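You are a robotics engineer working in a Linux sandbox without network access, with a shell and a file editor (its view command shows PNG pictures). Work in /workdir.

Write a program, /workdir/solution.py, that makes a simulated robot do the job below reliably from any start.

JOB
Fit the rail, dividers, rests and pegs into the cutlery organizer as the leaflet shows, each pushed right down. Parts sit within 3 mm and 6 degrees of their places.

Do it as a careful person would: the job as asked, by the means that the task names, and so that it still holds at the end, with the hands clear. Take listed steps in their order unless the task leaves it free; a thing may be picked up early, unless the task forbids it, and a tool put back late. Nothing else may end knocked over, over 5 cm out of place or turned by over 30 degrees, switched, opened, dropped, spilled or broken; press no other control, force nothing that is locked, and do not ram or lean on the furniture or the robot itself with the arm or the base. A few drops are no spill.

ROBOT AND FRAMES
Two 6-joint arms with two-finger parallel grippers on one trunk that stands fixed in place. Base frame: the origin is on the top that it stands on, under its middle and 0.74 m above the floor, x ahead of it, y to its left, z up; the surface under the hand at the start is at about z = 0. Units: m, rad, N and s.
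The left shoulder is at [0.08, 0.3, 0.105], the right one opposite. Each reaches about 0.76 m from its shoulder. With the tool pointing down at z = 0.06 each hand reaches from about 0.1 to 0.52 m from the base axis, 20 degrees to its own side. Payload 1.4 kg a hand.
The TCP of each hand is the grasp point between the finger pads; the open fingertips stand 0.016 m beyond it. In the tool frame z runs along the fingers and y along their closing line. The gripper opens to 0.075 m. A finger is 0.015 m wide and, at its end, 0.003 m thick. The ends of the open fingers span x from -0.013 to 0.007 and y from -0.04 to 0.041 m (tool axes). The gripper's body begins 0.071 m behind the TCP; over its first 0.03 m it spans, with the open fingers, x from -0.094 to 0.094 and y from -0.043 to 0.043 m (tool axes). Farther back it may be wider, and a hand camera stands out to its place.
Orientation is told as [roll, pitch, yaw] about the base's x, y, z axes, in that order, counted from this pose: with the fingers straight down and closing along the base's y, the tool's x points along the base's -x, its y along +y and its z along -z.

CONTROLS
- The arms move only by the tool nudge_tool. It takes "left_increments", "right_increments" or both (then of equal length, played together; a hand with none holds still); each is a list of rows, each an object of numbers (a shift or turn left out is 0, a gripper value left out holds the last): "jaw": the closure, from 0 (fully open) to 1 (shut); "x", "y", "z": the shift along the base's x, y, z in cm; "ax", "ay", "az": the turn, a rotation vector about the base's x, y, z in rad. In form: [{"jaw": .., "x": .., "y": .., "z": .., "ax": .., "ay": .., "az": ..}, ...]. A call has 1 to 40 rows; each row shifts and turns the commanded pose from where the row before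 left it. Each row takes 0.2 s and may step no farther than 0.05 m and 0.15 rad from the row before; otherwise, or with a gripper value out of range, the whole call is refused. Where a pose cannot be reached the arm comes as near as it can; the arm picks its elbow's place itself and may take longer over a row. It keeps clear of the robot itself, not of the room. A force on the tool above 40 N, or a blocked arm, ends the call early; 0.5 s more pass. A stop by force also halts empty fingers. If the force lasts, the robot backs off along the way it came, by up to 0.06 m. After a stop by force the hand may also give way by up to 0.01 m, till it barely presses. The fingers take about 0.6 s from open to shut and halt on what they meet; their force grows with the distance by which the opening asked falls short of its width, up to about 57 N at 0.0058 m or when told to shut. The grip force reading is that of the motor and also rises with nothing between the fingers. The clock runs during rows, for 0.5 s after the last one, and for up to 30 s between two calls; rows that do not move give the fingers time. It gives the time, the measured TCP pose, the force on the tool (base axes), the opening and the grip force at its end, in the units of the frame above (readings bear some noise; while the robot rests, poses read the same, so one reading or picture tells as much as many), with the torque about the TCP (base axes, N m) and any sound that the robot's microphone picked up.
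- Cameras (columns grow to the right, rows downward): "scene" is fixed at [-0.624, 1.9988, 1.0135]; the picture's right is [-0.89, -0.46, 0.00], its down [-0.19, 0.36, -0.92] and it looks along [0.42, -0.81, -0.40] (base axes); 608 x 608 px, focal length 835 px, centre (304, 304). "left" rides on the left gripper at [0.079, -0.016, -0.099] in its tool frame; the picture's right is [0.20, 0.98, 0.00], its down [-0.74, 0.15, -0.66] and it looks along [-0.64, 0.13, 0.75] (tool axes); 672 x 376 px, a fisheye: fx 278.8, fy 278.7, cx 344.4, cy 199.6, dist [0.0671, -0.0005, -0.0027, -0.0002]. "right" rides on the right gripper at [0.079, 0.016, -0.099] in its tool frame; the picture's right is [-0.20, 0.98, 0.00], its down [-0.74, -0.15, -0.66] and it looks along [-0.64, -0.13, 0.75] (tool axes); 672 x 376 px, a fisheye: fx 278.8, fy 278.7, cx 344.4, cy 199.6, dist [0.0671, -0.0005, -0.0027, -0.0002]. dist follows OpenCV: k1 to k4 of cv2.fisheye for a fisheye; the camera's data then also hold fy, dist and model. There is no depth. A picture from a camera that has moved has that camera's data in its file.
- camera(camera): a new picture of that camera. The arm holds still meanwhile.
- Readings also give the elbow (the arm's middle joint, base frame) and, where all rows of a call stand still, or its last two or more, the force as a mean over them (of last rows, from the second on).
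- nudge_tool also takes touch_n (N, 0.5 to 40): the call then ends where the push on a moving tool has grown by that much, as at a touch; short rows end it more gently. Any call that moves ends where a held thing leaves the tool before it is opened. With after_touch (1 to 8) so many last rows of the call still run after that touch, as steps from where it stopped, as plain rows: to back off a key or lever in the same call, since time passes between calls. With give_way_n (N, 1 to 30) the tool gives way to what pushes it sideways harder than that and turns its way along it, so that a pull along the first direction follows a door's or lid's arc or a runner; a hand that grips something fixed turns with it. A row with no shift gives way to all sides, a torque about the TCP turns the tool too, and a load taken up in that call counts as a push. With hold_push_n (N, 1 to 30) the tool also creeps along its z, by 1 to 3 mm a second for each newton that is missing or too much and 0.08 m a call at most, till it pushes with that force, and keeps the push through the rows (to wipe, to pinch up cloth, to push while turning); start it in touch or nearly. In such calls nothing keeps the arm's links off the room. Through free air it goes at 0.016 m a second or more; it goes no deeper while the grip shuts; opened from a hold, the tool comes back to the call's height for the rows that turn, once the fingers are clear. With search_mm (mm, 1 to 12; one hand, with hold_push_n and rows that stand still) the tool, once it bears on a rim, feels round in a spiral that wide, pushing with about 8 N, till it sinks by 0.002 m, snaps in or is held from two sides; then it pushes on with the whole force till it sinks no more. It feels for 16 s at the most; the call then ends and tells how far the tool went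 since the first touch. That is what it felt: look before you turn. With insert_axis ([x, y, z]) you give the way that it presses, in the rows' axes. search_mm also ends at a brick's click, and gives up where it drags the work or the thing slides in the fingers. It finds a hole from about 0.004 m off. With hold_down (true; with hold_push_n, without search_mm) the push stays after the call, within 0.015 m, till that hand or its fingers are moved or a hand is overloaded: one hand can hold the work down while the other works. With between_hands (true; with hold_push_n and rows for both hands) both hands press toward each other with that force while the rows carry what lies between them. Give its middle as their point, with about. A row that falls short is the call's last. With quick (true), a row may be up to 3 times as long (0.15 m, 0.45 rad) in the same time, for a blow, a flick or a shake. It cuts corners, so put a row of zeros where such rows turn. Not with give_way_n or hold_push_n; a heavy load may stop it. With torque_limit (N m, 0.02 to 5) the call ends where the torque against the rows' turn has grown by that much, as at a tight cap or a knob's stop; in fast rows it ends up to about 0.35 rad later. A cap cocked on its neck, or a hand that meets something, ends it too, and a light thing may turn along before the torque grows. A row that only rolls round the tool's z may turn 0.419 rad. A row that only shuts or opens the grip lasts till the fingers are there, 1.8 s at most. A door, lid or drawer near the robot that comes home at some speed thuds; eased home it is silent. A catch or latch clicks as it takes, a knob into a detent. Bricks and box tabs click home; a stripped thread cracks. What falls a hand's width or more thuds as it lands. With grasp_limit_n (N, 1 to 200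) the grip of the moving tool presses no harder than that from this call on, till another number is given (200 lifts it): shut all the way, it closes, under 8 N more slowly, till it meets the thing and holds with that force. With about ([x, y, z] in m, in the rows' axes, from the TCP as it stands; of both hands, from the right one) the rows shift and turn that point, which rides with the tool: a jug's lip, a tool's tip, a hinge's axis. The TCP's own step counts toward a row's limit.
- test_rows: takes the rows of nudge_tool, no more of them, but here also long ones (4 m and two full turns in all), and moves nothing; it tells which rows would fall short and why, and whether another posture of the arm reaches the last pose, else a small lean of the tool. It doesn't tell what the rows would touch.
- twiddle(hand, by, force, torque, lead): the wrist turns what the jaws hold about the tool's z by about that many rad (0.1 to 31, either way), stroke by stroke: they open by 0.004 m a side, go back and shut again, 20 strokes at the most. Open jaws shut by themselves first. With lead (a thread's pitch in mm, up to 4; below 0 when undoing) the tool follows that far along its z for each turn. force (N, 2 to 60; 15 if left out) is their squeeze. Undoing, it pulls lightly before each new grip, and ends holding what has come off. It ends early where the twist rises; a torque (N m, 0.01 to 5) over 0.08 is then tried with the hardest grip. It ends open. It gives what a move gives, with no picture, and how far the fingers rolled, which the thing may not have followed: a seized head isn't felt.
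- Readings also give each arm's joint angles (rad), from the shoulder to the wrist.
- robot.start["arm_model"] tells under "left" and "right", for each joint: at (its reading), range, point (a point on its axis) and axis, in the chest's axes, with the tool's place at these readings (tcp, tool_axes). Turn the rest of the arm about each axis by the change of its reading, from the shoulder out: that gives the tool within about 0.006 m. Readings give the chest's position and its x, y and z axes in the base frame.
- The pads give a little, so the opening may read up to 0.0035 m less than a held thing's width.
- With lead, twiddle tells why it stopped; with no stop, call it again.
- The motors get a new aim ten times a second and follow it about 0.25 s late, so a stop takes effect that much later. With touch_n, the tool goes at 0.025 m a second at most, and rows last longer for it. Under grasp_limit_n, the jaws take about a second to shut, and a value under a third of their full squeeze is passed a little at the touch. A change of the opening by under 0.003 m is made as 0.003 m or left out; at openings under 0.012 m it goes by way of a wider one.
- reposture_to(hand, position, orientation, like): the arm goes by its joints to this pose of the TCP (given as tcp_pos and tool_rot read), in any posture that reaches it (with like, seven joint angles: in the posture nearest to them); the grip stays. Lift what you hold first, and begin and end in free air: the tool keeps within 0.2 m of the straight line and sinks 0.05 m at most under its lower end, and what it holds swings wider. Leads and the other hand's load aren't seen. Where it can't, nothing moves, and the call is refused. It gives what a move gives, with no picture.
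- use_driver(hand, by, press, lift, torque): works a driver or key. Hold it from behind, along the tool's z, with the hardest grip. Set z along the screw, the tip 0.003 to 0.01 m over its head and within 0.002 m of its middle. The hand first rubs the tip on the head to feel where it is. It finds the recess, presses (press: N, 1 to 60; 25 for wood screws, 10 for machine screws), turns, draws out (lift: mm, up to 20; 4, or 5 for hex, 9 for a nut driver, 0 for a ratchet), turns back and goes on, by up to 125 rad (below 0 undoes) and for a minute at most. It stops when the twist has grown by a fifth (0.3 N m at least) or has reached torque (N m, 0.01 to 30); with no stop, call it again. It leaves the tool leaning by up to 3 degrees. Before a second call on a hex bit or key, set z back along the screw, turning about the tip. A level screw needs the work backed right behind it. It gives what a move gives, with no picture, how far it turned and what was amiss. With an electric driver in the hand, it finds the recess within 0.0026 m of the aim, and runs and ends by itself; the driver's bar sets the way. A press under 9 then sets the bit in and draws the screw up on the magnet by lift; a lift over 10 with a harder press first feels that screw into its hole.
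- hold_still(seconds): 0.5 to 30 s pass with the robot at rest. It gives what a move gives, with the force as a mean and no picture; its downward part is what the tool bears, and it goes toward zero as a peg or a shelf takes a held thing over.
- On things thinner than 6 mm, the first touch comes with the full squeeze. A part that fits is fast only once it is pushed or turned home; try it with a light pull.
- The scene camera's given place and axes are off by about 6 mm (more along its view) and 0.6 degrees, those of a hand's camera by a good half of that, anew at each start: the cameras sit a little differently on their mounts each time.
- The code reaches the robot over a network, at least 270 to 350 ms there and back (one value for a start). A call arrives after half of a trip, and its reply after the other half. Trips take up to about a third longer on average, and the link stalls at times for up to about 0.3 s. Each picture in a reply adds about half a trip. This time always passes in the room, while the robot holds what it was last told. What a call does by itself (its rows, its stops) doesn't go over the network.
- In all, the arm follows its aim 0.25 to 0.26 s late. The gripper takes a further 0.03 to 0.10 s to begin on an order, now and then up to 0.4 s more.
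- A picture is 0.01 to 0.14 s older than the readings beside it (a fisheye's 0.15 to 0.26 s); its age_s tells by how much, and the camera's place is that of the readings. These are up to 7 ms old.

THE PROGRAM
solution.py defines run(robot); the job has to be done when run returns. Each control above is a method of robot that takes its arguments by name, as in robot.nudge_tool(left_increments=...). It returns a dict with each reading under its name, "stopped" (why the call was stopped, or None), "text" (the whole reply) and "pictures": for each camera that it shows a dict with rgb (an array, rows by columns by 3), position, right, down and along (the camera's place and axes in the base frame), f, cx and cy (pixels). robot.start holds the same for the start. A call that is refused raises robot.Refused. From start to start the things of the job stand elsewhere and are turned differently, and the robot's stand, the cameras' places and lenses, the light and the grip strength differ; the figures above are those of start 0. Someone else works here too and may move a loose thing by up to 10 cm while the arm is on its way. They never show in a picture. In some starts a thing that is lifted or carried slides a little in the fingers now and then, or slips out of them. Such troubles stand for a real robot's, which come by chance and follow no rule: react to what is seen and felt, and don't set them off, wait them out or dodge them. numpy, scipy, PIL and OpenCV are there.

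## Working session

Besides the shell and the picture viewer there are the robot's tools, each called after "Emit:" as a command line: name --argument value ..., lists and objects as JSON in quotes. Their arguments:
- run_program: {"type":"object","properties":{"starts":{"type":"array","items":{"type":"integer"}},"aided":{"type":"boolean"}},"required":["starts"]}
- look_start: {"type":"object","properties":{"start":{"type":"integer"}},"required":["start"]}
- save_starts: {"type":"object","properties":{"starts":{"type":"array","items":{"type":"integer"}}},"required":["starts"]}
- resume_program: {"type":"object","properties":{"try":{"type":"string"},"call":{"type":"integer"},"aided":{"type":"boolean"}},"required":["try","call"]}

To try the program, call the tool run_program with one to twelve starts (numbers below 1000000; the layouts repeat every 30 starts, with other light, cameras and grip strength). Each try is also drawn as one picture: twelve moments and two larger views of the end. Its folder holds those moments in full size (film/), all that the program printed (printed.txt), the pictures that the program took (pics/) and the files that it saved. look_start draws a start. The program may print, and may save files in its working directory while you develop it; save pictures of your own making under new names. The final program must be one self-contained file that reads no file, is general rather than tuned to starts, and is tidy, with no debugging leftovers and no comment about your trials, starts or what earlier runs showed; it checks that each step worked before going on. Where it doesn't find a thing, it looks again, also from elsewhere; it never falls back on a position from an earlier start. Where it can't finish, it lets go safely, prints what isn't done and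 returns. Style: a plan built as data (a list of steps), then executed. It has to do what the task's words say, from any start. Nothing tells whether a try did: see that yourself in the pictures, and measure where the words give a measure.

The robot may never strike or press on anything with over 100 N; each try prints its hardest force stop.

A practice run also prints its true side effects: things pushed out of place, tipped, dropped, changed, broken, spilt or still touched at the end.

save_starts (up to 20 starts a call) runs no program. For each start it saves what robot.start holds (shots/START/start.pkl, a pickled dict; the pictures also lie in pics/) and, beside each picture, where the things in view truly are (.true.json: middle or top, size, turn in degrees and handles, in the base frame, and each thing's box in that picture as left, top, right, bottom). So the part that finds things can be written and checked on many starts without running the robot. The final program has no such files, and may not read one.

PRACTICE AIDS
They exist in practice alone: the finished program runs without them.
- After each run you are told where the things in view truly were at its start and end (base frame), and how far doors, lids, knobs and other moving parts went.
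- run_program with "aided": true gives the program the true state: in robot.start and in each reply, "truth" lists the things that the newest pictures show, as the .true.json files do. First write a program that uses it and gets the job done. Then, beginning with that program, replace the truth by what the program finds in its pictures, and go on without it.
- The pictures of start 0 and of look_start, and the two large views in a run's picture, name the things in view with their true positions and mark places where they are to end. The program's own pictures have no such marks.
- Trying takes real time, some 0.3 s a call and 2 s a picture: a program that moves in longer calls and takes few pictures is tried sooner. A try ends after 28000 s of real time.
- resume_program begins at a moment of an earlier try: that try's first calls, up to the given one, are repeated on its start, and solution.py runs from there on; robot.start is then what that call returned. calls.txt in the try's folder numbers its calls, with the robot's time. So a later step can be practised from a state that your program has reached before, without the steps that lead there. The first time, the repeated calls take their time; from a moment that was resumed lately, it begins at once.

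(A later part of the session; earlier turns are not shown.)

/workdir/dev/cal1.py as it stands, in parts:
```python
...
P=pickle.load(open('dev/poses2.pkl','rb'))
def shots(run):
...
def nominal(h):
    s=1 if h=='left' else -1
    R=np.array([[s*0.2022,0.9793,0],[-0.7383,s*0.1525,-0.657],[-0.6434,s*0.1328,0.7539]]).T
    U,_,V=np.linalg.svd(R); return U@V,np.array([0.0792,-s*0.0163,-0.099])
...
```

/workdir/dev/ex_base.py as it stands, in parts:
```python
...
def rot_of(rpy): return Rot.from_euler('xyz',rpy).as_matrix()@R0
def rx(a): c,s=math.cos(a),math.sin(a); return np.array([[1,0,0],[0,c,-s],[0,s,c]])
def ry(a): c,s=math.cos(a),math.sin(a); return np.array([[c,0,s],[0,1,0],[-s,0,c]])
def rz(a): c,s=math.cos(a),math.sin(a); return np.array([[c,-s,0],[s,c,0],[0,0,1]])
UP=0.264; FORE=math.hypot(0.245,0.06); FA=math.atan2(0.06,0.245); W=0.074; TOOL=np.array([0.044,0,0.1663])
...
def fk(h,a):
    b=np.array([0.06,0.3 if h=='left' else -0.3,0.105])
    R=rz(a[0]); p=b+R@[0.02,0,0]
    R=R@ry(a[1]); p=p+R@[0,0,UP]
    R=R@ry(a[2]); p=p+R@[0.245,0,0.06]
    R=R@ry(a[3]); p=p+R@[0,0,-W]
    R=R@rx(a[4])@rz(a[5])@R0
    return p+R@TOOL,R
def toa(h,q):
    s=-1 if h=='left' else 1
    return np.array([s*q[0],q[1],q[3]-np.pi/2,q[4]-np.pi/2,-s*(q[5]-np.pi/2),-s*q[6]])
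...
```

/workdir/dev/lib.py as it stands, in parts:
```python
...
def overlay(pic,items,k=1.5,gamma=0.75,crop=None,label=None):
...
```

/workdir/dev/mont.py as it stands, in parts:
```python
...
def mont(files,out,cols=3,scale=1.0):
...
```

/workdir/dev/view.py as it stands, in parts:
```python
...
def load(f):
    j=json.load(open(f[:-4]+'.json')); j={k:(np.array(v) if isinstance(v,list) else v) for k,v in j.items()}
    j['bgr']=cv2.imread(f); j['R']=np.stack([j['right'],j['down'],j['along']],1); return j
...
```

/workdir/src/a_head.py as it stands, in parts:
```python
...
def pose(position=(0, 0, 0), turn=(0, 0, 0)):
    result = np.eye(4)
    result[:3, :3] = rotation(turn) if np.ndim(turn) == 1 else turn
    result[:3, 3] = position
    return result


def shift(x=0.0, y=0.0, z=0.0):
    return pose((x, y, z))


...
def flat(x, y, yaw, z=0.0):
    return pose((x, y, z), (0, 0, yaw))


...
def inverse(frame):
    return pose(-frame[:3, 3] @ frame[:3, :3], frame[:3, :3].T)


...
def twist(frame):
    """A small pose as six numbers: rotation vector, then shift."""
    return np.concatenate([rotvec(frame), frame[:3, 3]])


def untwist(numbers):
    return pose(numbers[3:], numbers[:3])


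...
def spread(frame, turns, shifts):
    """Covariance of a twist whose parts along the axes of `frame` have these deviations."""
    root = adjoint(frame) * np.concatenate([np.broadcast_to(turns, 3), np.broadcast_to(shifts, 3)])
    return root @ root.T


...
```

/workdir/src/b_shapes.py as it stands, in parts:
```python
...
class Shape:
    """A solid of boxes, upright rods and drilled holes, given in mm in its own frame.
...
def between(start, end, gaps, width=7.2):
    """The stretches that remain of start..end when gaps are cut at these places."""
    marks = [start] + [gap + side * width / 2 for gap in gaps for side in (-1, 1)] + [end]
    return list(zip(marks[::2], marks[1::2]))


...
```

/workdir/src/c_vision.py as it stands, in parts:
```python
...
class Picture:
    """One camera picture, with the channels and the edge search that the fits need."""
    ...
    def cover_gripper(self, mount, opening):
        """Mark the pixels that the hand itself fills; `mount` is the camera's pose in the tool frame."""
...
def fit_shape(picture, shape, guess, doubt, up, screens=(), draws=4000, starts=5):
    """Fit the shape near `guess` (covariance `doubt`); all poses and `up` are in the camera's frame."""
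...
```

```bash
cd /workdir; cat dev/cal1.py dev/view.py dev/t2.py dev/mont.py; sed -n '/^def run/,$p' solution.py; ls runs/005_start9 runs/005_start9/pics; cat runs/005_start9/printed.txt | head -60
```

```text
import sys; sys.path.insert(0,'dev')
from edge import *; from ex_base import *
from scipy.optimize import least_squares
np.set_printoptions(precision=2,suppress=True,linewidth=170)
P=pickle.load(open('dev/poses2.pkl','rb'))
def shots(run):
    L=pickle.load(open(f'runs/{run}/log.pkl','rb')); out=[]
    import glob
    fs=sorted(f for f in glob.glob(f'runs/{run}/pics/*.png') if '/000_' not in f); k=0
    for tag,r,cmd in L:
        if tag!='pic': last=r
        else:
            h=list(r['pictures'])[0]; out.append((fs[k],h,last,r['pictures'][h])); k+=1
    return out
def campose(h,a,x,M):
    p,R=fk(h,a+x[:6]); Rm=Rot.from_rotvec(x[6:9]).as_matrix()@M[0]
    return R@Rm,p+R@(M[1]+x[9:12])
def nominal(h):
    s=1 if h=='left' else -1
    R=np.array([[s*0.2022,0.9793,0],[-0.7383,s*0.1525,-0.657],[-0.6434,s*0.1328,0.7539]]).T
    U,_,V=np.linalg.svd(R); return U@V,np.array([0.0792,-s*0.0163,-0.099])
if __name__=='__main__':
  X={}
  for run,cen,yaw in (('005_start26',[0.331,0.18,0],-89),('005_start9',[0.279,0.29,0],-95)):
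    S=[s for s in shots(run) if s[0] in P]; M=nominal('left')
    def res(x):
        Rt=rz(np.radians(yaw)+x[12]); out=[]
        for f,h,r,c in S:
            R,t=campose(h,toa(h,r[h+'_joint angles']),x,M)
            out.append(np.r_[Rot.from_matrix(Rt@P[f][0]@R.T).as_rotvec()*57.3/0.3,(Rt@P[f][1]+cen-t)*1000])
        return np.r_[np.ravel(out),x[:6]/0.05,x[6:9]/0.006,x[9:12]/0.003,x[12]/0.005]
    s=least_squares(res,np.zeros(13)); X[run]=s.x
    print(np.degrees(s.x[:9]),s.x[9:12]*1000)
    for (f,h,r,c),e in zip(S,s.fun[:6*len(S)].reshape(-1,6)): print(f[-12:],e[:3]*0.3,e[3:],toa(h,r[h+'_joint angles']))
  pickle.dump(X,open('dev/cal1.pkl','wb'))
import cv2,numpy as np,json,sys
def load(f):
    j=json.load(open(f[:-4]+'.json')); j={k:(np.array(v) if isinstance(v,list) else v) for k,v in j.items()}
    j['bgr']=cv2.imread(f); j['R']=np.stack([j['right'],j['down'],j['along']],1); return j
def proj_c(c,P):
    P=np.asarray(P,float)
    if 'dist' not in c: return np.stack([c['f']*P[...,0]/P[...,2]+c['cx'],c['f']*P[...,1]/P[...,2]+c['cy']],-1)
    r=np.hypot(P[...,0],P[...,1]); th=np.arctan2(r,P[...,2]); k=c['dist']; t2=th*th
    d=th*(1+t2*(k[0]+t2*(k[1]+t2*(k[2]+t2*k[3]))))/np.maximum(r,1e-12)
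    return np.stack([c['f']*P[...,0]*d+c['cx'],c['fy']*P[...,1]*d+c['cy']],-1)
def ray_c(c,uv):
    uv=np.asarray(uv,float); x=(uv[...,0]-c['cx'])/c['f']; y=(uv[...,1]-c['cy'])/c.get('fy',c['f'])
    if 'dist' not in c:
        v=np.stack([x,y,np.ones_like(x)],-1); return v/np.linalg.norm(v,axis=-1,keepdims=True)
    d=np.hypot(x,y); th=d.copy(); k=c['dist']
    for i in range(12):
        t2=th*th; th=d/(1+t2*(k[0]+t2*(k[1]+t2*(k[2]+t2*k[3]))))
    s=np.sin(th)/np.maximum(d,1e-12)
    return np.stack([x*s,y*s,np.cos(th)],-1)
def virt(c,uv,f=1500,w=900,h=700,flip=True):
    z=ray_c(c,uv); x=np.cross([0,1,0],z); x/=np.linalg.norm(x); y=np.cross(z,x)
    if flip: x,y=-x,-y
    U,V=np.meshgrid(np.arange(w)-w/2,np.arange(h)-h/2)
    m=proj_c(c,U[...,None]*x+V[...,None]*y+f*z).astype(np.float32)
    return cv2.remap(c['bgr'],m[...,0],m[...,1],cv2.INTER_CUBIC)
def rz(a): c,s=np.cos(a),np.sin(a); return np.array([[c,-s,0],[s,c,0],[0,0,1]])
def plane_view(c,Rc,pc,org,ex,ey,xr,yr,res=0.0005,grid=0.02):
    xs=np.arange(xr[0],xr[1],res); ys=np.arange(yr[1],yr[0],-res)
    X,Y=np.meshgrid(xs,ys); P=np.array(org)+X[...,None]*np.array(ex)+Y[...,None]*np.array(ey)
    m=proj_c(c,(P-pc)@Rc).astype(np.float32)
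    im=cv2.remap(c['bgr'],m[...,0],m[...,1],cv2.INTER_CUBIC)
    if grid:
        for x in np.arange(np.ceil(xr[0]/grid),xr[1]/grid)*grid:
            u=int(round((x-xr[0])/res)); cv2.line(im,(u,0),(u,8),(0,255,255)); cv2.putText(im,'%d'%round(x*1000),(u-12,20),0,0.35,(0,255,255))
            for y in np.arange(np.ceil(yr[0]/grid),yr[1]/grid)*grid:
                v=int(round((yr[1]-y)/res)); cv2.circle(im,(u,v),1,(0,0,255),-1)
        for y in np.arange(np.ceil(yr[0]/grid),yr[1]/grid)*grid:
            v=int(round((yr[1]-y)/res)); cv2.putText(im,'%d'%round(y*1000),(0,v+4),0,0.35,(0,255,255))
    return im
from lib import *
import cal1
ims=[]
for run,cen,yaw,y0 in (('005_start26',[0.331,0.18,0],-89,0.15),('005_start9',[0.279,0.29,0],-95,0.3)):
  RK=Shape([(176,544,377,383,6,28)]+[(360+a,360+b,377,383,28,50) for a,b in between(-184,184,SLOTS)]+[(181,429,y-3,y+3,6,50) for y in(260,300,340)])
  for f,h,r,c in cal1.shots(run):
    if h!='left': continue
    p=Picture(c); M=pose(cal1.nominal(h)[1],cal1.nominal(h)[0]); t0=time.time(); p.cover_gripper(M,0.075); t1=time.time()
    C=inverse(p.given); D=spread(np.eye(4),2*DEG,8*MM); items=[]
    for nm,sh,T in(('tray',TRAY,flat(*cen[:2],yaw*DEG)),('rack',RK,shift(y=y0))):
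        t=time.time(); ft=fit_shape(p,sh,C@T,D,C[:3,2]); e=twist(inverse(T)@inverse(p.given@ft.frame@inverse(T))@T)
        Tc=T@inverse(ft.frame)
        print(f[-12:],nm,'%.2f %d cost %.1f'%(ft.support,ft.count,ft.cost),np.degrees(rotvec(Tc[:3,:3]@p.given[:3,:3].T)).round(1),((Tc[:3,3]-p.given[:3,3])*1000).round(1),'%.2fs'%(time.time()-t),end=' | ')
        items.append((sh,ft.frame,(0,255,0)))
    print()
    if run.endswith('26') and f[-12:-9] in('023','045','050','052','055','060'): ims.append(overlay(p,items))
mont(ims,'pics/a.png',2)
import cv2,numpy as np,sys,glob
def mont(files,out,cols=3,scale=1.0):
    ims=[cv2.imread(f) if isinstance(f,str) else f for f in files]
    for f,i in zip(files,ims):
        if isinstance(f,str): cv2.putText(i,f.split('/')[-1][:-4],(5,15),0,0.5,(0,255,255),1)
    h=max(i.shape[0] for i in ims); w=max(i.shape[1] for i in ims)
    ims=[cv2.copyMakeBorder(i,0,h-i.shape[0],0,w-i.shape[1],0) for i in ims]
    while len(ims)%cols: ims.append(np.zeros_like(ims[0]))
    m=np.vstack([np.hstack(ims[i:i+cols]) for i in range(0,len(ims),cols)])
    if scale!=1: m=cv2.resize(m,None,fx=scale,fy=scale,interpolation=cv2.INTER_CUBIC if scale>1 else cv2.INTER_AREA)
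    cv2.imwrite(out,m)
if __name__=='__main__':
    mont(sys.argv[3:],'/workdir/pics/a.png',int(sys.argv[1]),float(sys.argv[2]))
def run(robot):
    e=Ex(robot)
    T={}
    for t in robot.start['truth']: T.setdefault(t['name'],[]).append(t)
    y0=T['cross rail'][0]['centre'][1]-0.38
    h='left'
    def G(p,rpy,h='left'):
        if e.go(h,p,rpy): e.pic(h)
    G([0.36,0.3,0.2],[0,-0.4,0])
    G([0.42,y0-0.02,0.2],[0,-0.6,0])
    G([0.45,y0-0.13,0.17],[0,-0.6,0])
    G([0.47,y0-0.15,0.15],[0,-0.5,0])
    G([0.46,y0+0.1,0.17],[0,-0.6,0])
    G([0.46,y0+0.05,0.26],[0,-0.9,0])
    G([0.46,y0-0.1,0.26],[0,-0.9,0])
    G([0.33,y0,0.2],[0,-0.3,0])
    G([0.33,y0,0.14],[0,0,0])
    G([0.25,y0,0.14],[0,0,0])
    G([0.33,y0-0.1,0.10],[0,0.1,0])
    G([0.33,y0+0.1,0.10],[0,0.1,0])
    G([0.40,y0+0.1,0.09],[0,0.,0])
    G([0.40,y0-0.1,0.09],[0,0.,0])
    G([0.35,y0-0.15,0.09],[0,0.,-1.57])
    G([0.35,y0-0.05,0.09],[0,0.,-1.57])
    G([0.2,y0-0.05,0.09],[0,0.,-1.57])
    G([0.3,y0+0.0,0.12],[0,0.,0])
    G([0.35,y0+0.17,0.09],[0,0.,1.57])
    G([0.2,y0+0.1,0.09],[0,0.,1.9])
    G([0.3,y0+0.3,0.13],[0,0.,1.57])
    G([0.3,y0+0.36,0.09],[0,0.,1.57])
    G([0.3,y0+0.3,0.13],[0,0.,0])
    G([0.22,y0+0.3,0.10],[0,0.,0])
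    G([0.40,y0+0.36,0.09],[0,-0.2,0])
    G([0.36,y0+0.3,0.2],[0,-0.4,0])
    h='right'
    G([0.33,y0-0.32,0.14],[0,0,0],h)
    G([0.40,y0-0.32,0.11],[0,0,0],h)
    G([0.24,y0-0.32,0.12],[0,0,0],h)
    G([0.39,y0-0.36,0.11],[0,0,1.57],h)
    e.jaw(h,0.5); e.pic(h); e.jaw(h,0.75); e.pic(h); e.jaw(h,1); e.pic(h)
    e.save()
runs/005_start9:
calls.txt
film
film.png
log.pkl
pics
printed.txt
solution.py

runs/005_start9/pics:
000_left.json
000_left.png
000_right.json
000_right.png
000_scene.json
000_scene.png
002_left.json
002_left.png
004_left.json
004_left.png
007_left.json
007_left.png
009_left.json
009_left.png
011_left.json
011_left.png
014_left.json
014_left.png
016_left.json
016_left.png
018_left.json
018_left.png
021_left.json
021_left.png
023_left.json
023_left.png
025_left.json
025_left.png
028_left.json
028_left.png
030_left.json
030_left.png
032_left.json
032_left.png
035_left.json
035_left.png
037_left.json
037_left.png
039_left.json
039_left.png
042_left.json
042_left.png
044_left.json
044_left.png
047_left.json
047_left.png
049_left.json
049_left.png
052_left.json
052_left.png
054_left.json
054_left.png
057_right.json
057_right.png
059_right.json
059_right.png
062_right.json
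062_right.png
064_right.json
064_right.png
066_right.json
066_right.png
go left [0.36 0.3  0.2 ] -> [0.3596, 0.2991, 0.1987] [-0.007, -0.394, 0.004] [1.7, 0.0, 0.6] 1.3 0.50
go left [0.42 0.28 0.2 ] -> [0.4208, 0.2788, 0.1982] [-0.004, -0.597, 0.0] [2.5, -0.9, 1.8] 3.3 0.54
go left [0.45 0.17 0.17] -> [0.4495, 0.1694, 0.1699] [0.0, -0.597, -0.007] [-3.7, 1.4, -0.8] 5.5 0.59
go left [0.47 0.15 0.15] -> [0.4722, 0.1504, 0.1518] [0.0, -0.506, -0.005] [-4.5, 2.5, -1.5] 7.1 0.46
go left [0.46 0.4  0.17] -> [0.4586, 0.3994, 0.1679] [0.0, -0.592, 0.007] [3.6, 0.4, 1.7] 9.8 0.71
go left [0.46 0.35 0.26] -> [0.4586, 0.348, 0.2587] [-0.003, -0.895, -0.002] [3.0, 0.8, 2.6] 11.9 0.54
go left [0.46 0.2  0.26] -> [0.4618, 0.2002, 0.2609] [-0.007, -0.902, 0.0] [-2.1, 0.7, -2.4] 14.0 0.55
go left [0.33 0.3  0.2 ] -> [0.3317, 0.3007, 0.1994] [0.0, -0.305, 0.003] [2.2, 0.2, -0.2] 16.5 0.67
go left [0.33 0.3  0.14] -> [0.3292, 0.3014, 0.1403] [0.002, -0.009, 0.005] [0.0, -0.8, 1.4] 18.5 0.56
go left [0.25 0.3  0.14] -> [0.2504, 0.3001, 0.1391] [0.002, -0.004, 0.0] [2.8, 1.0, 0.9] 20.6 0.57
go left [0.33 0.2  0.1 ] -> [0.3297, 0.2007, 0.0993] [0.005, 0.098, -0.002] [-3.2, 1.3, -0.5] 22.9 0.57
go left [0.33 0.4  0.1 ] -> [0.3302, 0.4004, 0.1023] [-0.001, 0.098, 0.009] [1.4, 0.1, -0.6] 25.5 0.71
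go left [0.4  0.4  0.09] -> [0.3985, 0.4004, 0.0918] [0.0, 0.005, -0.005] [1.9, 1.6, 0.7] 27.3 0.51
go left [0.4  0.2  0.09] -> [0.3975, 0.1994, 0.091] [-0.007, 0.002, -0.002] [-2.3, -0.1, -1.1] 29.9 0.68
go left [0.35 0.15 0.09] -> [0.3511, 0.149, 0.0896] [-0.005, 0.0, -1.562] [0.9, -0.5, 0.7] 33.7 1.05
go left [0.35 0.25 0.09] -> [0.3534, 0.2486, 0.0907] [-0.005, 0.003, -1.562] [3.2, -0.3, 1.3] 35.6 0.49
go left [0.2  0.25 0.09] -> [0.204, 0.2494, 0.0893] [-0.002, -0.004, -1.574] [2.0, -1.4, 1.1] 38.1 0.62
go left [0.3  0.3  0.12] -> [0.2999, 0.3001, 0.1184] [-0.002, 0.002, -0.005] [-2.6, 0.8, -1.8] 41.9 1.01
go left [0.35 0.47 0.09] -> [0.3512, 0.4707, 0.092] [0.0, -0.002, 1.57] [-4.5, -2.3, -1.0] 45.7 0.99
go left [0.2  0.4  0.09] -> [0.2017, 0.3986, 0.0907] [-0.005, -0.005, 1.895] [2.0, 1.6, 1.0] 48.1 0.81
UNREACHABLE left [0.3  0.6  0.13] [0, 0.0, 1.57] [ 0.96156434  0.61418658 -0.57173319 -0.04245339 -0.          0.60843566]
UNREACHABLE left [0.3  0.66 0.09] [0, 0.0, 1.57] [ 1.03469224  0.88635142 -0.87977642 -0.00657501 -0.          0.53530776]
go left [0.3  0.6  0.13] -> [0.3012, 0.5979, 0.1314] [0.005, 0.0, 0.009] [-4.0, -4.2, -2.6] 52.4 1.39
go left [0.22 0.6  0.1 ] -> [0.2195, 0.5992, 0.101] [-0.004, 0.007, 0.005] [2.5, 4.0, 0.9] 54.4 0.68
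UNREACHABLE left [0.4  0.66 0.09] [0, -0.2, 0] None
go left [0.36 0.6  0.2 ] -> [0.3585, 0.6001, 0.1997] [0.0, -0.396, -0.007] [1.4, 2.3, 2.4] 56.9 0.69
UNREACHABLE right [ 0.33 -0.02  0.14] [0, 0, 0] [ 0.72822149  0.63385664 -0.64440991  0.01055327 -0.         -0.72822149]
UNREACHABLE right [ 0.4  -0.02  0.11] [0, 0, 0] None
go right [ 0.24 -0.02  0.12] -> [0.2426, -0.0203, 0.121] [0.0, 0.007, 0.002] [2.5, 4.1, 0.6] 60.1 0.88
go right [ 0.39 -0.06  0.11] -> [0.3895, -0.0586, 0.1108] [-0.007, -0.003, 1.562] [-4.6, -4.2, -2.4] 63.8 1.21
jaw 0.5 0.0381 0.1 65.6
jaw 0.75 0.019 0.1 67.3
jaw 1 0.0 41.4 69.2
```

View /workdir/start0/pics/000_scene.png

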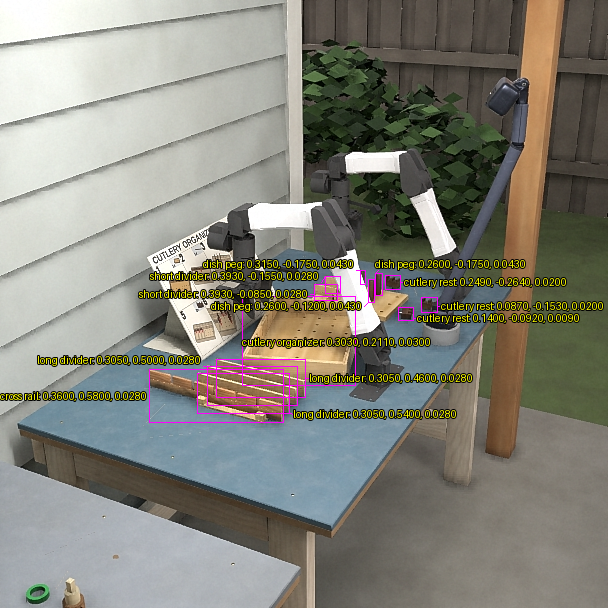

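```bash
cd /workdir; ls runs/005_start26/pics/*right.png; python3 dev/mont.py 2 1.4 runs/005_start26/pics/0[1-9]*_right.png; cat shots/26/pics/000_scene.true.json | python3 -c "
import json,sys
for t in json.load(sys.stdin): print(t)" | cut -c1-400
```

```text
runs/005_start26/pics/000_right.png
runs/005_start26/pics/065_right.png
runs/005_start26/pics/067_right.png
runs/005_start26/pics/070_right.png
runs/005_start26/pics/072_right.png
runs/005_start26/pics/075_right.png
runs/005_start26/pics/077_right.png
runs/005_start26/pics/079_right.png
time_s
things
```

View /workdir/pics/a.png

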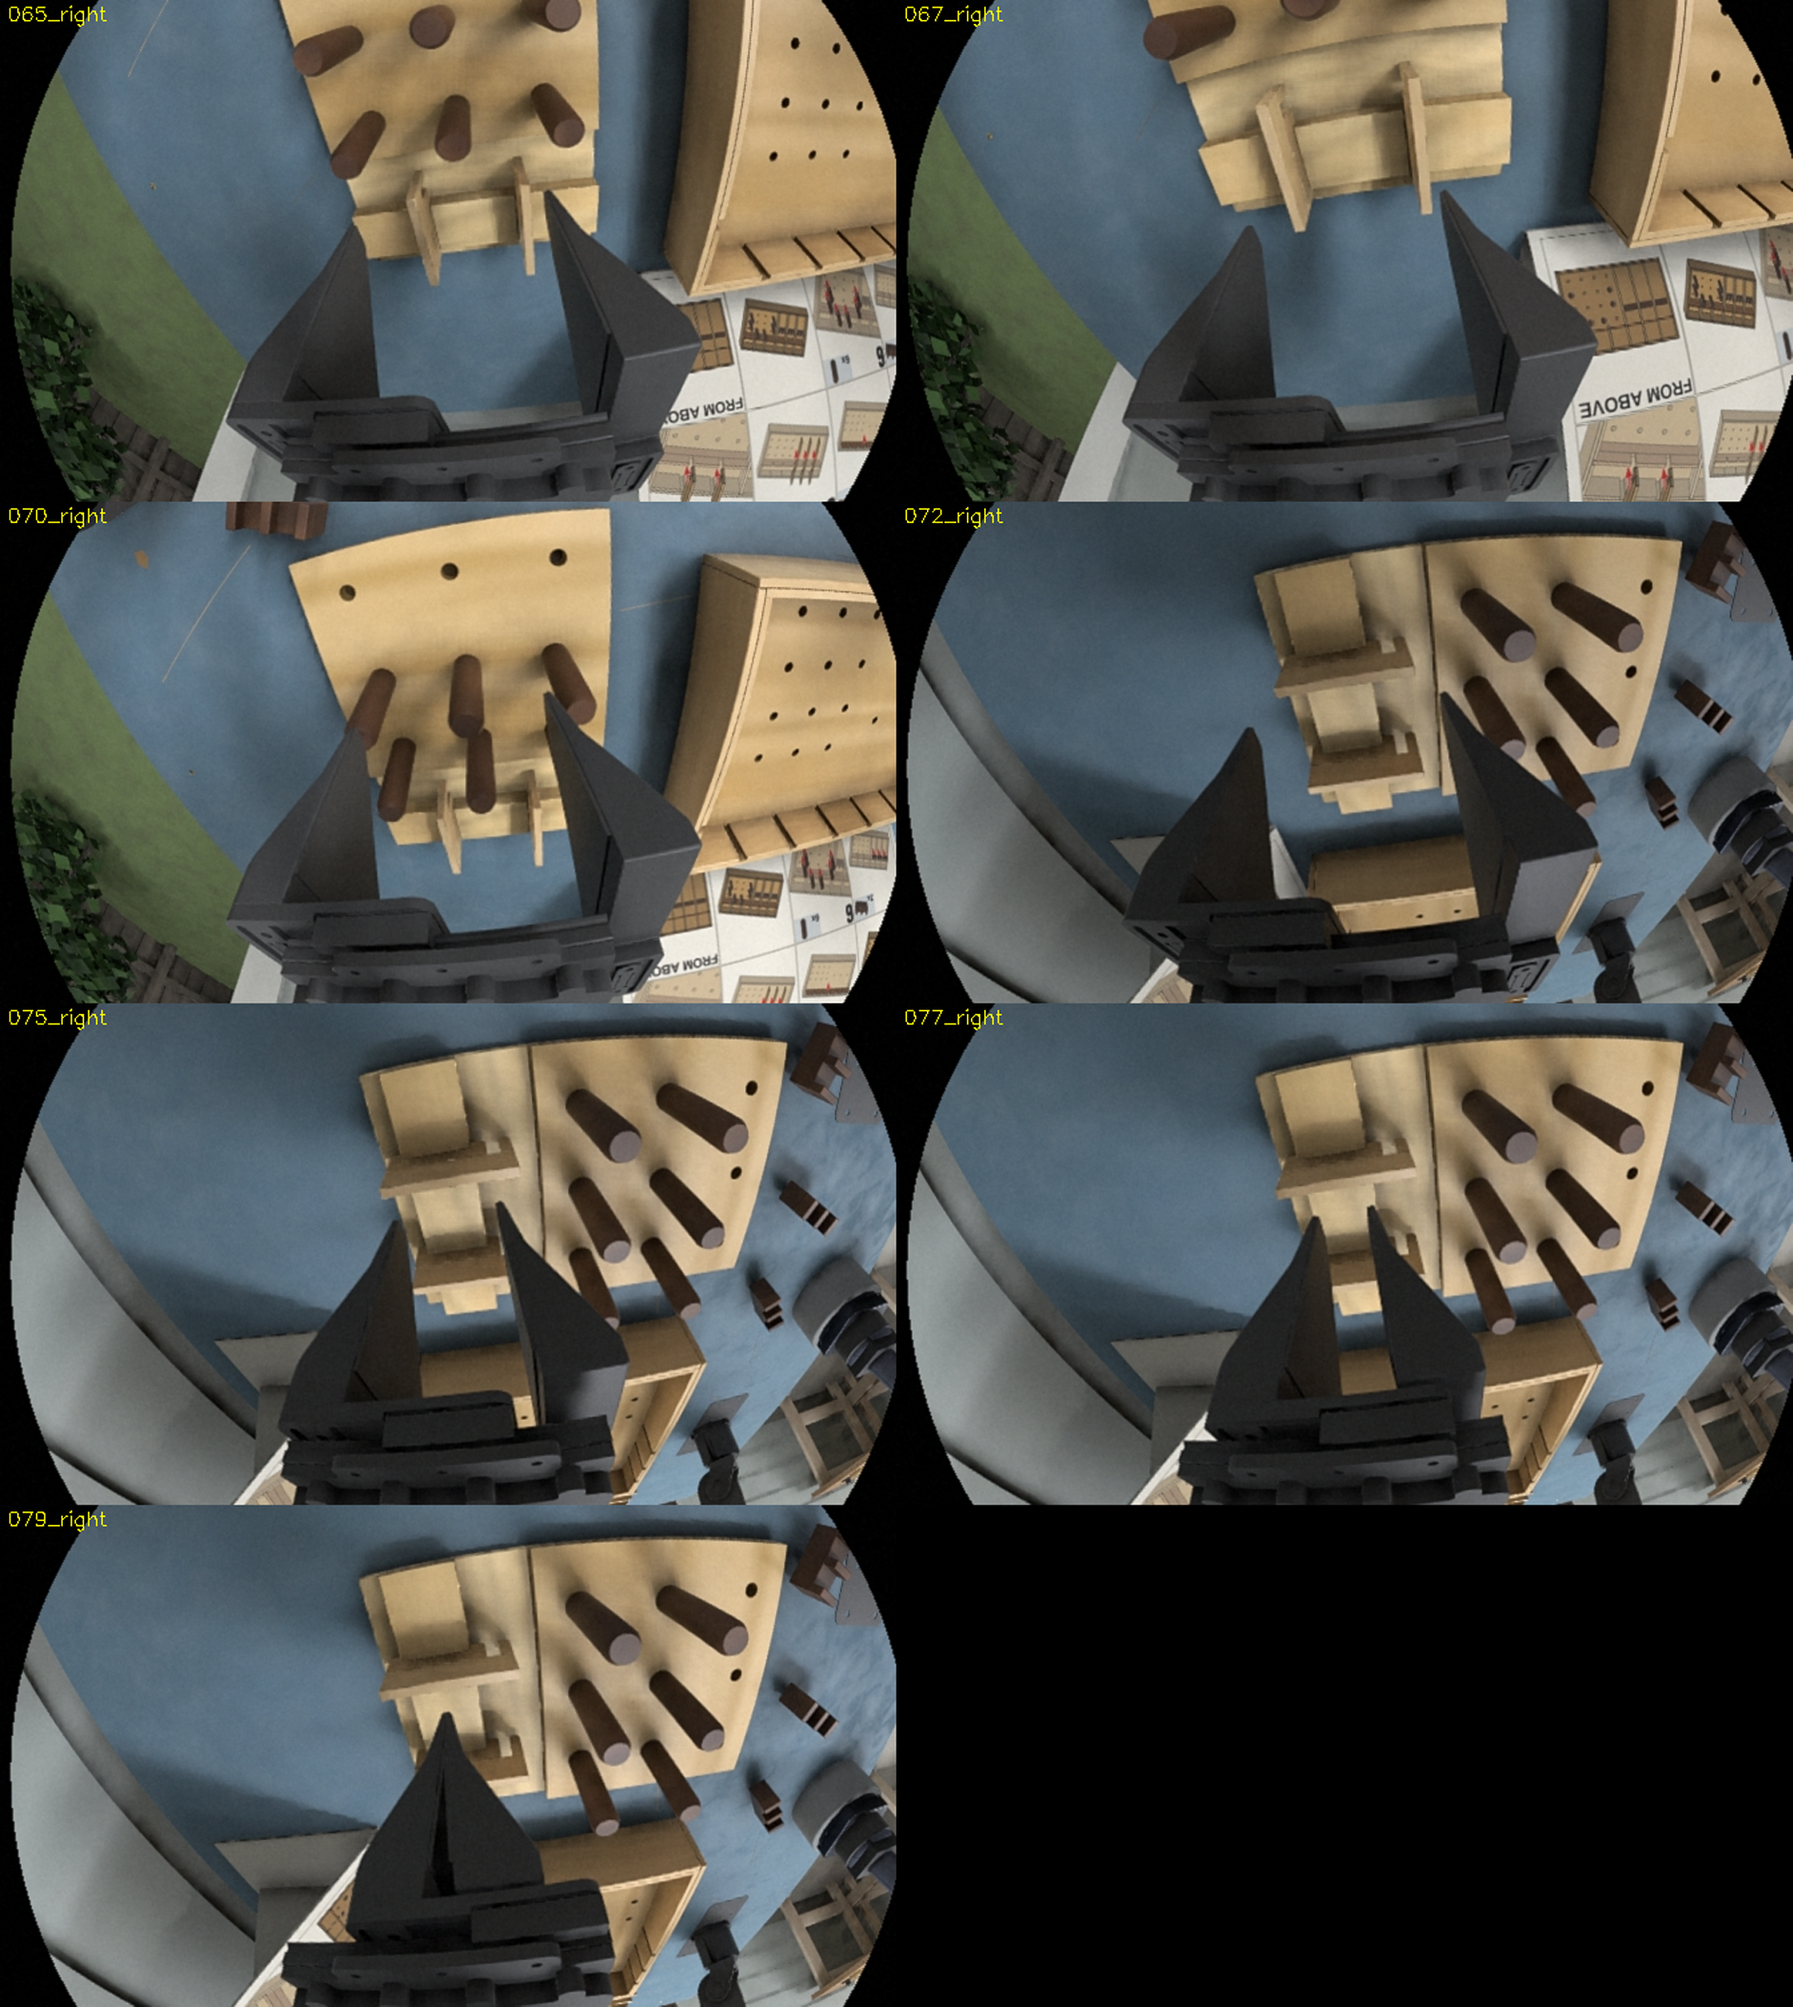

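```bash
cd /workdir; python3 -c "
import json
for t in json.load(open('shots/26/pics/000_scene.true.json'))['things']: print(t)" | cut -c1-330
cat > dev/geo4.py <<'E'
from lib import *
import cal1
from scipy.optimize import least_squares
# board frame: base axes, origin at (0, y0-0.32)
def board(v):
    x0,x1,w,z,r,top=v[:6]
    return Shape([(x0,x1,-w,w,0,z)],holes=[(200,y,4.1,z) for y in(-60,0,60)])
def pegs(v):
    x0,x1,w,z,r,top=v[:6]
    return Shape(rods=[(x,y,r,z,top) for x in(260,315) for y in(-55,0,55)],tone='walnut')
v=[180,345,90,16,9,81]
ims=[];P={}
for run,y0 in (('005_start26',0.15),('005_start9',0.3)):
  for f,h,r,c in cal1.shots(run):
    if h!='right': continue
    p=Picture(c); M=pose(cal1.nominal(h)[1],cal1.nominal(h)[0]); p.cover_gripper(M,r['right_gripper_width'])
    C=inverse(p.given); D=spread(np.eye(4),2*DEG,8*MM); T=shift(y=y0-0.32)
    ft=fit_shape(p,pegs(v),C@T,D,C[:3,2])
    print(f[-22:],'%.2f %d cost %.1f'%(ft.support,ft.count,ft.cost))
    P[f]=ft.frame
    ims.append(overlay(p,[(pegs(v),ft.frame,(0,255,0)),(board(v),ft.frame,(0,0,255))],k=1.5,crop=(120,0,640,280)))
mont(ims[:4]+ims[7:9],'pics/a.png',2)
pickle.dump(P,open('dev/poses4.pkl','wb'))
E
python3 dev/geo4.py
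```

```text
{'name': 'cutlery organizer', 'centre': [0.331, 0.18, 0.03], 'size': [0.382, 0.262, 0.059], 'yaw': -89.0, 'tilt': 0, 'foot_top_z': [0.0, 0.059], 'box': [189, 161, 406, 346]}
{'name': 'cross rail', 'centre': [0.36, 0.53, 0.028], 'size': [0.368, 0.006, 0.044], 'yaw': 0.0, 'tilt': 0, 'foot_top_z': [0.006, 0.05], 'box': [101, 87, 195, 242]}
{'name': 'long divider', 'centre': [0.305, 0.49, 0.028], 'size': [0.248, 0.006, 0.044], 'yaw': 0.0, 'tilt': 0, 'foot_top_z': [0.006, 0.05], 'box': [120, 140, 182, 248]}
{'name': 'long divider', 'centre': [0.305, 0.45, 0.028], 'size': [0.248, 0.006, 0.044], 'yaw': 0.0, 'tilt': 0, 'foot_top_z': [0.006, 0.05], 'box': [160, 204, 170, 214]}
{'name': 'long divider', 'centre': [0.305, 0.41, 0.028], 'size': [0.248, 0.006, 0.044], 'yaw': 0.0, 'tilt': 0, 'foot_top_z': [0.006, 0.05]}
{'name': 'short divider', 'centre': [0.393, -0.135, 0.028], 'size': [0.073, 0.006, 0.044], 'yaw': 0.0, 'tilt': 0, 'foot_top_z': [0.006, 0.05], 'box': [435, 268, 457, 305]}
{'name': 'short divider', 'centre': [0.393, -0.205, 0.028], 'size': [0.073, 0.006, 0.044], 'yaw': 0.0, 'tilt': 0, 'foot_top_z': [0.006, 0.05], 'box': [467, 283, 490, 320]}
{'name': 'dish peg', 'centre': [0.26, -0.115, 0.043], 'size': [0.018, 0.018, 0.076], 'yaw': -90.0, 'tilt': 0, 'foot_top_z': [0.006, 0.081], 'box': [404, 333, 420, 346]}
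{'name': 'dish peg', 'centre': [0.26, -0.17, 0.043], 'size': [0.018, 0.018, 0.076], 'yaw': -90.0, 'tilt': 0, 'foot_top_z': [0.006, 0.081], 'box': [429, 346, 446, 359]}
{'name': 'dish peg', 'centre': [0.26, -0.225, 0.043], 'size': [0.018, 0.018, 0.076], 'yaw': -90.0, 'tilt': 0, 'foot_top_z': [0.006, 0.081], 'box': [455, 359, 473, 371]}
{'name': 'dish peg', 'centre': [0.315, -0.115, 0.043], 'size': [0.018, 0.018, 0.076], 'yaw': -90.0, 'tilt': 0, 'foot_top_z': [0.006, 0.081], 'box': [415, 307, 431, 322]}
{'name': 'dish peg', 'centre': [0.315, -0.17, 0.043], 'size': [0.018, 0.018, 0.076], 'yaw': -90.0, 'tilt': 0, 'foot_top_z': [0.006, 0.081], 'box': [440, 320, 458, 334]}
{'name': 'dish peg', 'centre': [0.315, -0.225, 0.043], 'size': [0.018, 0.018, 0.076], 'yaw': -90.0, 'tilt': 0, 'foot_top_z': [0.006, 0.081], 'box': [466, 333, 485, 346]}
{'name': 'cutlery rest', 'centre': [0.124, -0.032, 0.02], 'size': [0.046, 0.018, 0.04], 'yaw': -59.0, 'tilt': 0, 'foot_top_z': [0.0, 0.04], 'box': [330, 379, 355, 391]}
{'name': 'cutlery rest', 'centre': [0.122, -0.138, 0.02], 'size': [0.046, 0.018, 0.04], 'yaw': 151.0, 'tilt': 0, 'foot_top_z': [0.0, 0.04], 'box': [378, 399, 405, 421]}
{'name': 'cutlery rest', 'centre': [0.146, -0.252, 0.02], 'size': [0.046, 0.018, 0.04], 'yaw': 64.0, 'tilt': 0, 'foot_top_z': [0.0, 0.04], 'box': [437, 413, 463, 438]}
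t26/pics/065_right.png 0.69 442 cost 3.0
t26/pics/067_right.png 0.75 121 cost 3.5
t26/pics/070_right.png 0.67 513 cost 3.0
t26/pics/072_right.png 0.47 480 cost 5.0
t26/pics/075_right.png 0.51 632 cost 4.7
t26/pics/077_right.png 0.50 696 cost 4.4
t26/pics/079_right.png 0.51 696 cost 4.5
rt9/pics/057_right.png 0.60 524 cost 7.9
rt9/pics/059_right.png 0.44 479 cost 11.1
rt9/pics/062_right.png 0.46 640 cost 10.5
rt9/pics/064_right.png 0.45 709 cost 10.4
rt9/pics/066_right.png 0.44 711 cost 10.4
```

View /workdir/pics/a.png

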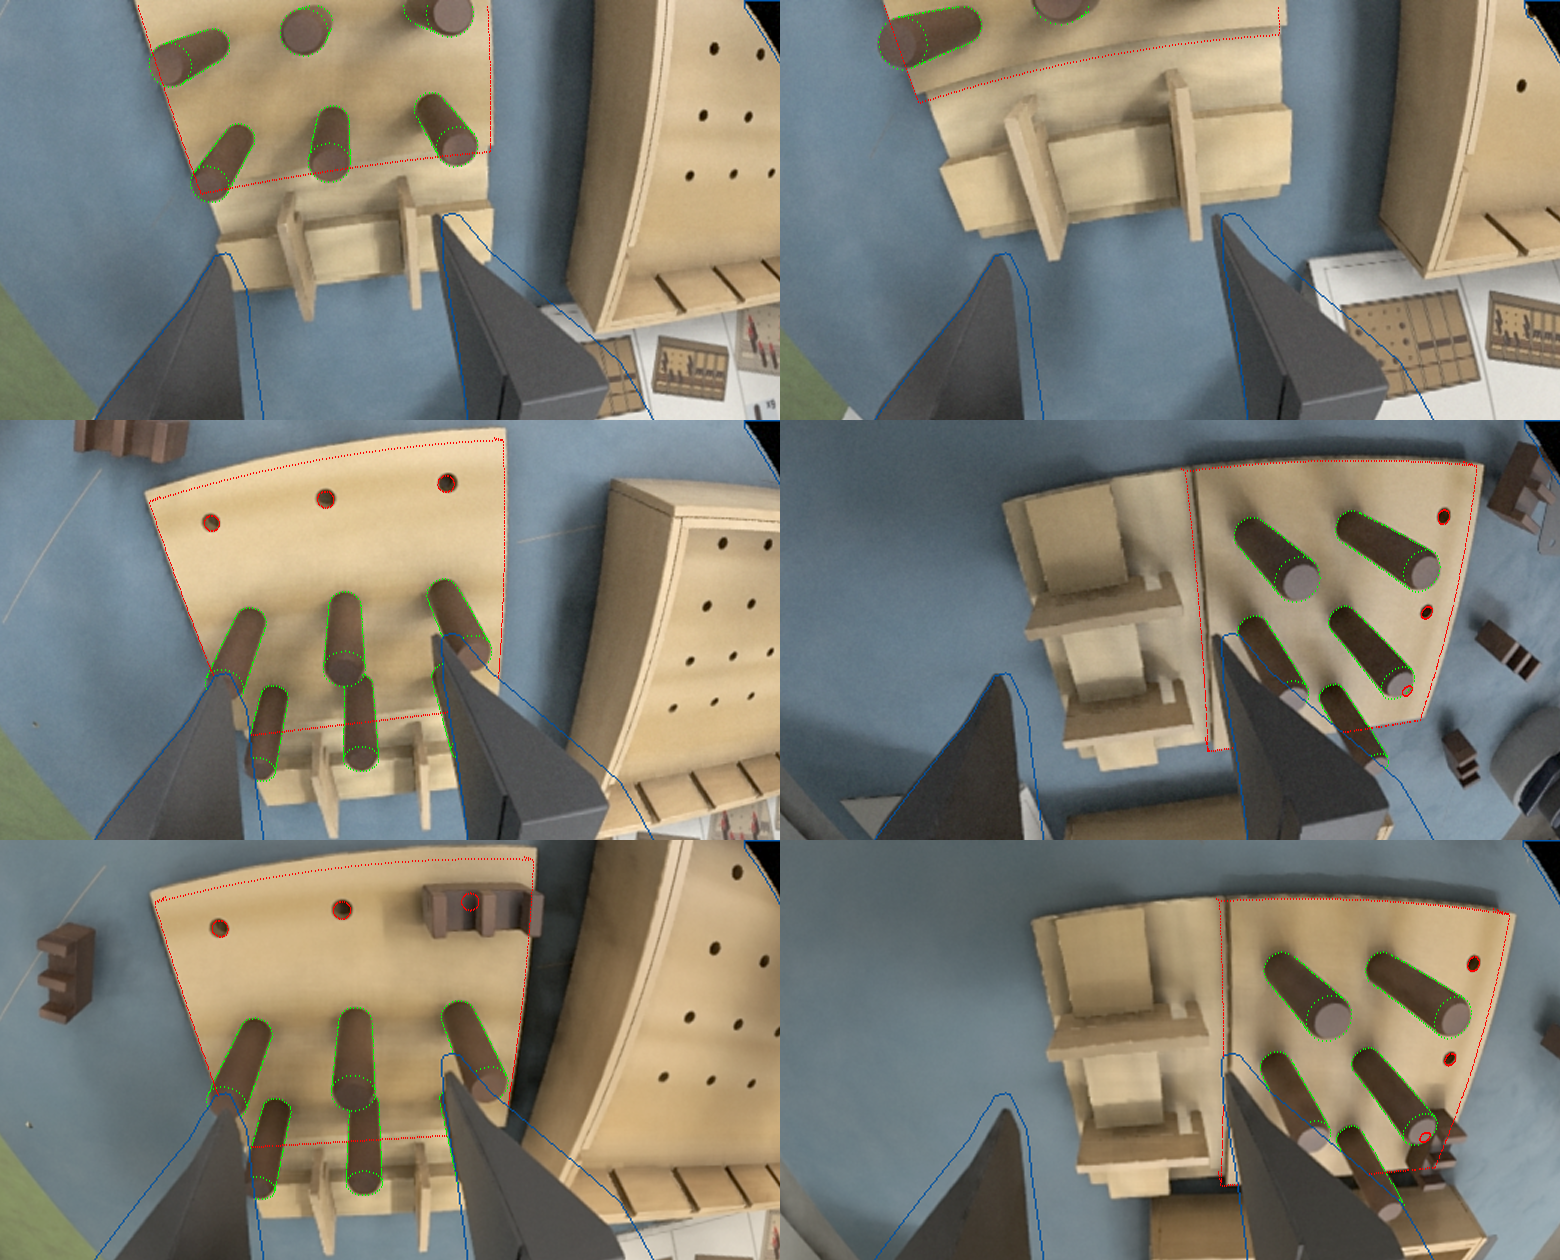

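```bash
cd /workdir; cat > dev/cal2.py <<'E'
from lib import *
import cal1, ex_base as X
from scipy.optimize import least_squares
RK=Shape([(176,544,377,383,6,28)]+[(360+a,360+b,377,383,28,50) for a,b in between(-184,184,SLOTS)]+[(181,429,y-3,y+3,6,50) for y in(260,300,340)])
OBS={}
if not os.path.exists('dev/obs2.pkl'):
 for run,cen,yaw,y0 in (('005_start26',[0.331,0.18,0],-89,0.15),('005_start9',[0.279,0.29,0],-95,0.3)):
  OBS[run]=[];prev=None
  for f,h,r,c in cal1.shots(run):
    if h!='left': continue
    p=Picture(c); M=pose(cal1.nominal(h)[1],cal1.nominal(h)[0]); p.cover_gripper(M,0.075)
    C=inverse(p.given); D=spread(np.eye(4),2*DEG,8*MM); o={}
    for nm,sh,T in(('tray',TRAY,flat(*cen[:2],yaw*DEG)),('rack',RK,shift(y=y0))):
        ft=fit_shape(p,sh,C@T,D,C[:3,2])
        if ft.support>0.7 and ft.count>300: o[nm]=(T,ft.frame,ft.information)
    OBS[run].append((f[-12:-9],X.toa(h,r[h+'_joint angles']),o,p.given,pose(r[h+'_tcp_pos'],X.rot_of(r[h+'_tool_rot']))))
 pickle.dump(OBS,open('dev/obs2.pkl','wb'))
OBS=pickle.load(open('dev/obs2.pkl','rb'))
M0=pose(cal1.nominal('left')[1],cal1.nominal('left')[0])
def FK(a): p,R=X.fk('left',a); return pose(p,R)
def chain(a):
    R=X.rz(a[0]); b=np.zeros(3); p1=R@[0.02,0,0]; ax=[UP,R@[0,1,0],R@[0,1,0],R@[0,1,0]]
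    R=R@X.ry(a[1]); p2=p1+R@[0,0,0.264]; R=R@X.ry(a[2]); p3=p2+R@[0.245,0,0.06]; R=R@X.ry(a[3]); p4=p3+R@[0,0,-0.074]
    ax.append(R@[1,0,0]); R=R@X.rx(a[4]); ax.append(R@[0,0,1]); R=R@X.rz(a[5])@X.R0
    return [b,p1,p2,p3,p4,p4],ax,p4+R@[0.044,0,0.08]
def torque(a):
    P,A,g=chain(a); ms=[(1.3,(P[1]+P[2])/2,1),(1.0,(P[2]+P[3])/2,2),(0.45,(P[3]+P[4])/2,3),(0.4,P[4],4),(0.7,g,5)]
    return np.array([sum(np.cross(c-P[j],[0,0,-9.81*m])@A[j] for m,c,k in ms if k>=j) for j in range(6)])
def solve(run,feats,sig,show=False):
    S=[s for s in OBS[run]]; n=len(feats)
    A=np.array([s[1] for s in S]); dA=np.diff(A,axis=0,prepend=A[:1]); T=np.array([torque(a) for a in A])
    F=dict(off=np.ones_like(A),gain=A-A.mean(0),tau=T-T.mean(0),dir=np.tanh(dA/0.01),sgn=np.tanh(T/0.05),sq=(A-A.mean(0))**2,s2=np.sin(2*A),c2=np.cos(2*A),s1=np.sin(A),c1=np.cos(A))
    def res(x,det=False):
        th=x[:6*n].reshape(n,6); m=x[6*n:6*n+6]; ob=x[6*n+6:6*n+12].reshape(2,3); bs=x[6*n+12:6*n+18]; out=[]; E=[]
        for i,s in enumerate(S):
            a=s[1]+sum(th[k]*F[f][i] for k,f in enumerate(feats)); Cm=shift(0.06,0.3,0)@untwist(bs)@shift(-0.06,-0.3,0)@FK(a)@M0@untwist(m)
            for nm,(Tt,fr,inf) in s[2].items():
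                o=ob[0 if nm=='tray' else 1]; e=twist(fr@inverse(inverse(Cm)@Tt@flat(*o)))
                cov=np.linalg.inv(inf+np.eye(6))*4+spread(np.eye(4),0.03*DEG,0.1*MM)
                out.append(np.linalg.solve(np.linalg.cholesky(cov),e)); E.append((s[0],nm,twist(inverse(shift(z=0.17))@untwist(e)@shift(z=0.17))))
        if det: return E
        return np.r_[np.ravel(out),(th/np.array(sig)[:,None]).ravel(),m/np.r_[[0.01]*3,[0.004]*3],(ob/[[0.0005,0.0005,0.005],[1e-4,1e-4,1e-4]]).ravel(),bs/BS]
    s=least_squares(res,np.zeros(6*n+18),loss='soft_l1',f_scale=2)
    E=res(s.x,True); e=np.array([k[2] for k in E])
    print(run,feats,'cost %.0f'%s.cost,'rms deg',np.degrees(np.sqrt((e[:,:3]**2).mean(0))).round(2),'mm',(1000*np.sqrt((e[:,3:]**2).mean(0))).round(2))
    if show:
        for k,f in enumerate(feats): print('  ',f,np.degrees(s.x[6*k:6*k+6]).round(2))
        print('   mount',np.degrees(s.x[6*n:6*n+3]),s.x[6*n+3:6*n+6]*1000,'base',np.degrees(s.x[-6:-3]),s.x[-3:]*1000)
    if show>1:
        for k in E: print(k[0],k[1],np.degrees(k[2][:3]).round(2),(k[2][3:]*1000).round(1))
BS=np.ones(6)*1e-6
if __name__=='__main__':
  for run in OBS:
    solve(run,['off'],[0.05],1)
    solve(run,['off','tau'],[0.05,0.05],1)
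    solve(run,['off','tau','dir'],[0.05,0.05,0.02],1)
    solve(run,['off','tau','gain'],[0.05,0.05,0.02],1)
    solve(run,['off','tau','dir','gain'],[0.05,0.05,0.02,0.02],1)
E
time python3 dev/cal2.py
```

```text
005_start26 ['off'] cost 972 rms deg [0.38 0.28 0.24] mm [1.8  1.3  1.95]
   off [ 0.37  0.    0.14 -3.06 -0.33  0.52]
   mount [-0.26 -0.31 -0.25] [-0.72  1.09 -2.91] base [ 0. -0.  0.] [-0. -0.  0.]
005_start26 ['off', 'tau'] cost 936 rms deg [0.39 0.27 0.24] mm [1.81 1.29 1.75]
   off [ 0.36 -0.14  0.46 -3.4  -0.43  0.5 ]
   tau [ 0.    0.02 -0.38  0.29  0.56  2.37]
   mount [-0.16 -0.21 -0.16] [-0.73  1.79 -3.78] base [ 0. -0.  0.] [-0. -0.  0.]
005_start26 ['off', 'tau', 'dir'] cost 885 rms deg [0.38 0.26 0.25] mm [1.73 1.31 1.75]
   off [ 0.35 -0.15  0.49 -3.42 -0.44  0.49]
   tau [ 0.    0.05 -0.37  0.28  0.55  2.76]
   dir [ 0.01 -0.02  0.06  0.02 -0.07  0.03]
   mount [-0.16 -0.21 -0.16] [-0.64  1.8  -3.86] base [ 0. -0.  0.] [-0. -0.  0.]
005_start26 ['off', 'tau', 'gain'] cost 848 rms deg [0.42 0.32 0.19] mm [1.65 1.37 1.77]
   off [ 0.26 -0.23 -0.15 -2.66 -0.42  0.5 ]
   tau [ 0.   -0.06 -0.23  0.53  1.17  1.58]
   gain [ 0.25  1.28  0.49  0.05 -0.05  0.07]
   mount [-0.14 -0.23 -0.18] [-0.58 -0.85 -2.34] base [ 0. -0.  0.] [-0. -0.  0.]
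005_start26 ['off', 'tau', 'dir', 'gain'] cost 819 rms deg [0.4  0.31 0.19] mm [1.6  1.3  1.78]
   off [ 0.23 -0.24 -0.14 -2.61 -0.41  0.51]
   tau [ 0.    0.02 -0.32  0.39  0.9   1.63]
   dir [ 0.01 -0.02  0.04  0.04 -0.07  0.04]
   gain [ 0.25  0.61  0.35 -0.36 -0.04  0.05]
   mount [-0.18 -0.25 -0.2 ] [-0.51 -0.83 -2.15] base [ 0. -0.  0.] [-0. -0.  0.]
005_start9 ['off'] cost 784 rms deg [0.46 0.32 0.34] mm [1.32 1.35 1.79]
   off [ 0.05  0.19  0.28 -0.65  1.06 -1.09]
   mount [-0.59  0.08  0.18] [-0.65  2.7  -9.29] base [-0. -0.  0.] [-0. -0. -0.]
005_start9 ['off', 'tau'] cost 706 rms deg [0.42 0.28 0.31] mm [1.56 1.19 1.6 ]
   off [-0.02 -0.09 -0.06 -0.04  1.05 -1.05]
   tau [ 0.    0.06 -0.14  0.48 -0.36  0.89]
   mount [-0.54  0.1   0.19] [-0.59  1.27 -6.87] base [-0. -0. -0.] [ 0. -0.  0.]
005_start9 ['off', 'tau', 'dir'] cost 651 rms deg [0.4  0.27 0.31] mm [1.49 1.13 1.49]
   off [-0.14 -0.09 -0.1  -0.02  1.07 -0.98]
   tau [ 0.    0.08 -0.34  0.65 -0.53  1.59]
   dir [ 0.01 -0.03  0.05 -0.01 -0.11 -0.08]
   mount [-0.52  0.1   0.16] [-0.22  1.33 -6.92] base [-0. -0. -0.] [-0. -0.  0.]
005_start9 ['off', 'tau', 'gain'] cost 629 rms deg [0.45 0.34 0.24] mm [1.22 1.21 1.61]
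   off [-0.25 -0.25 -0.04  0.24  0.95 -1.01]
   tau [ 0.    0.08 -0.12  0.91 -0.59  1.65]
   gain [ 0.37  0.42  0.31  0.77 -0.71 -0.01]
   mount [-0.73  0.17  0.26] [-0.71  0.4  -6.43] base [-0. -0. -0.] [ 0. -0.  0.]
005_start9 ['off', 'tau', 'dir', 'gain'] cost 593 rms deg [0.42 0.33 0.24] mm [1.27 1.02 1.55]
   off [-0.29 -0.24 -0.2   0.35  1.   -0.96]
   tau [ 0.   -0.22  0.06  0.84 -0.7   1.82]
   dir [-0.02 -0.05  0.01 -0.02 -0.12 -0.09]
   gain [ 0.33  2.79  0.25  0.69 -0.01  0.1 ]
   mount [-0.7   0.14  0.21] [-0.41  0.1  -6.06] base [-0. -0. -0.] [ 0. -0.  0.]
real	0m47.462s
user	1m0.832s
sys	0m0.701s
```

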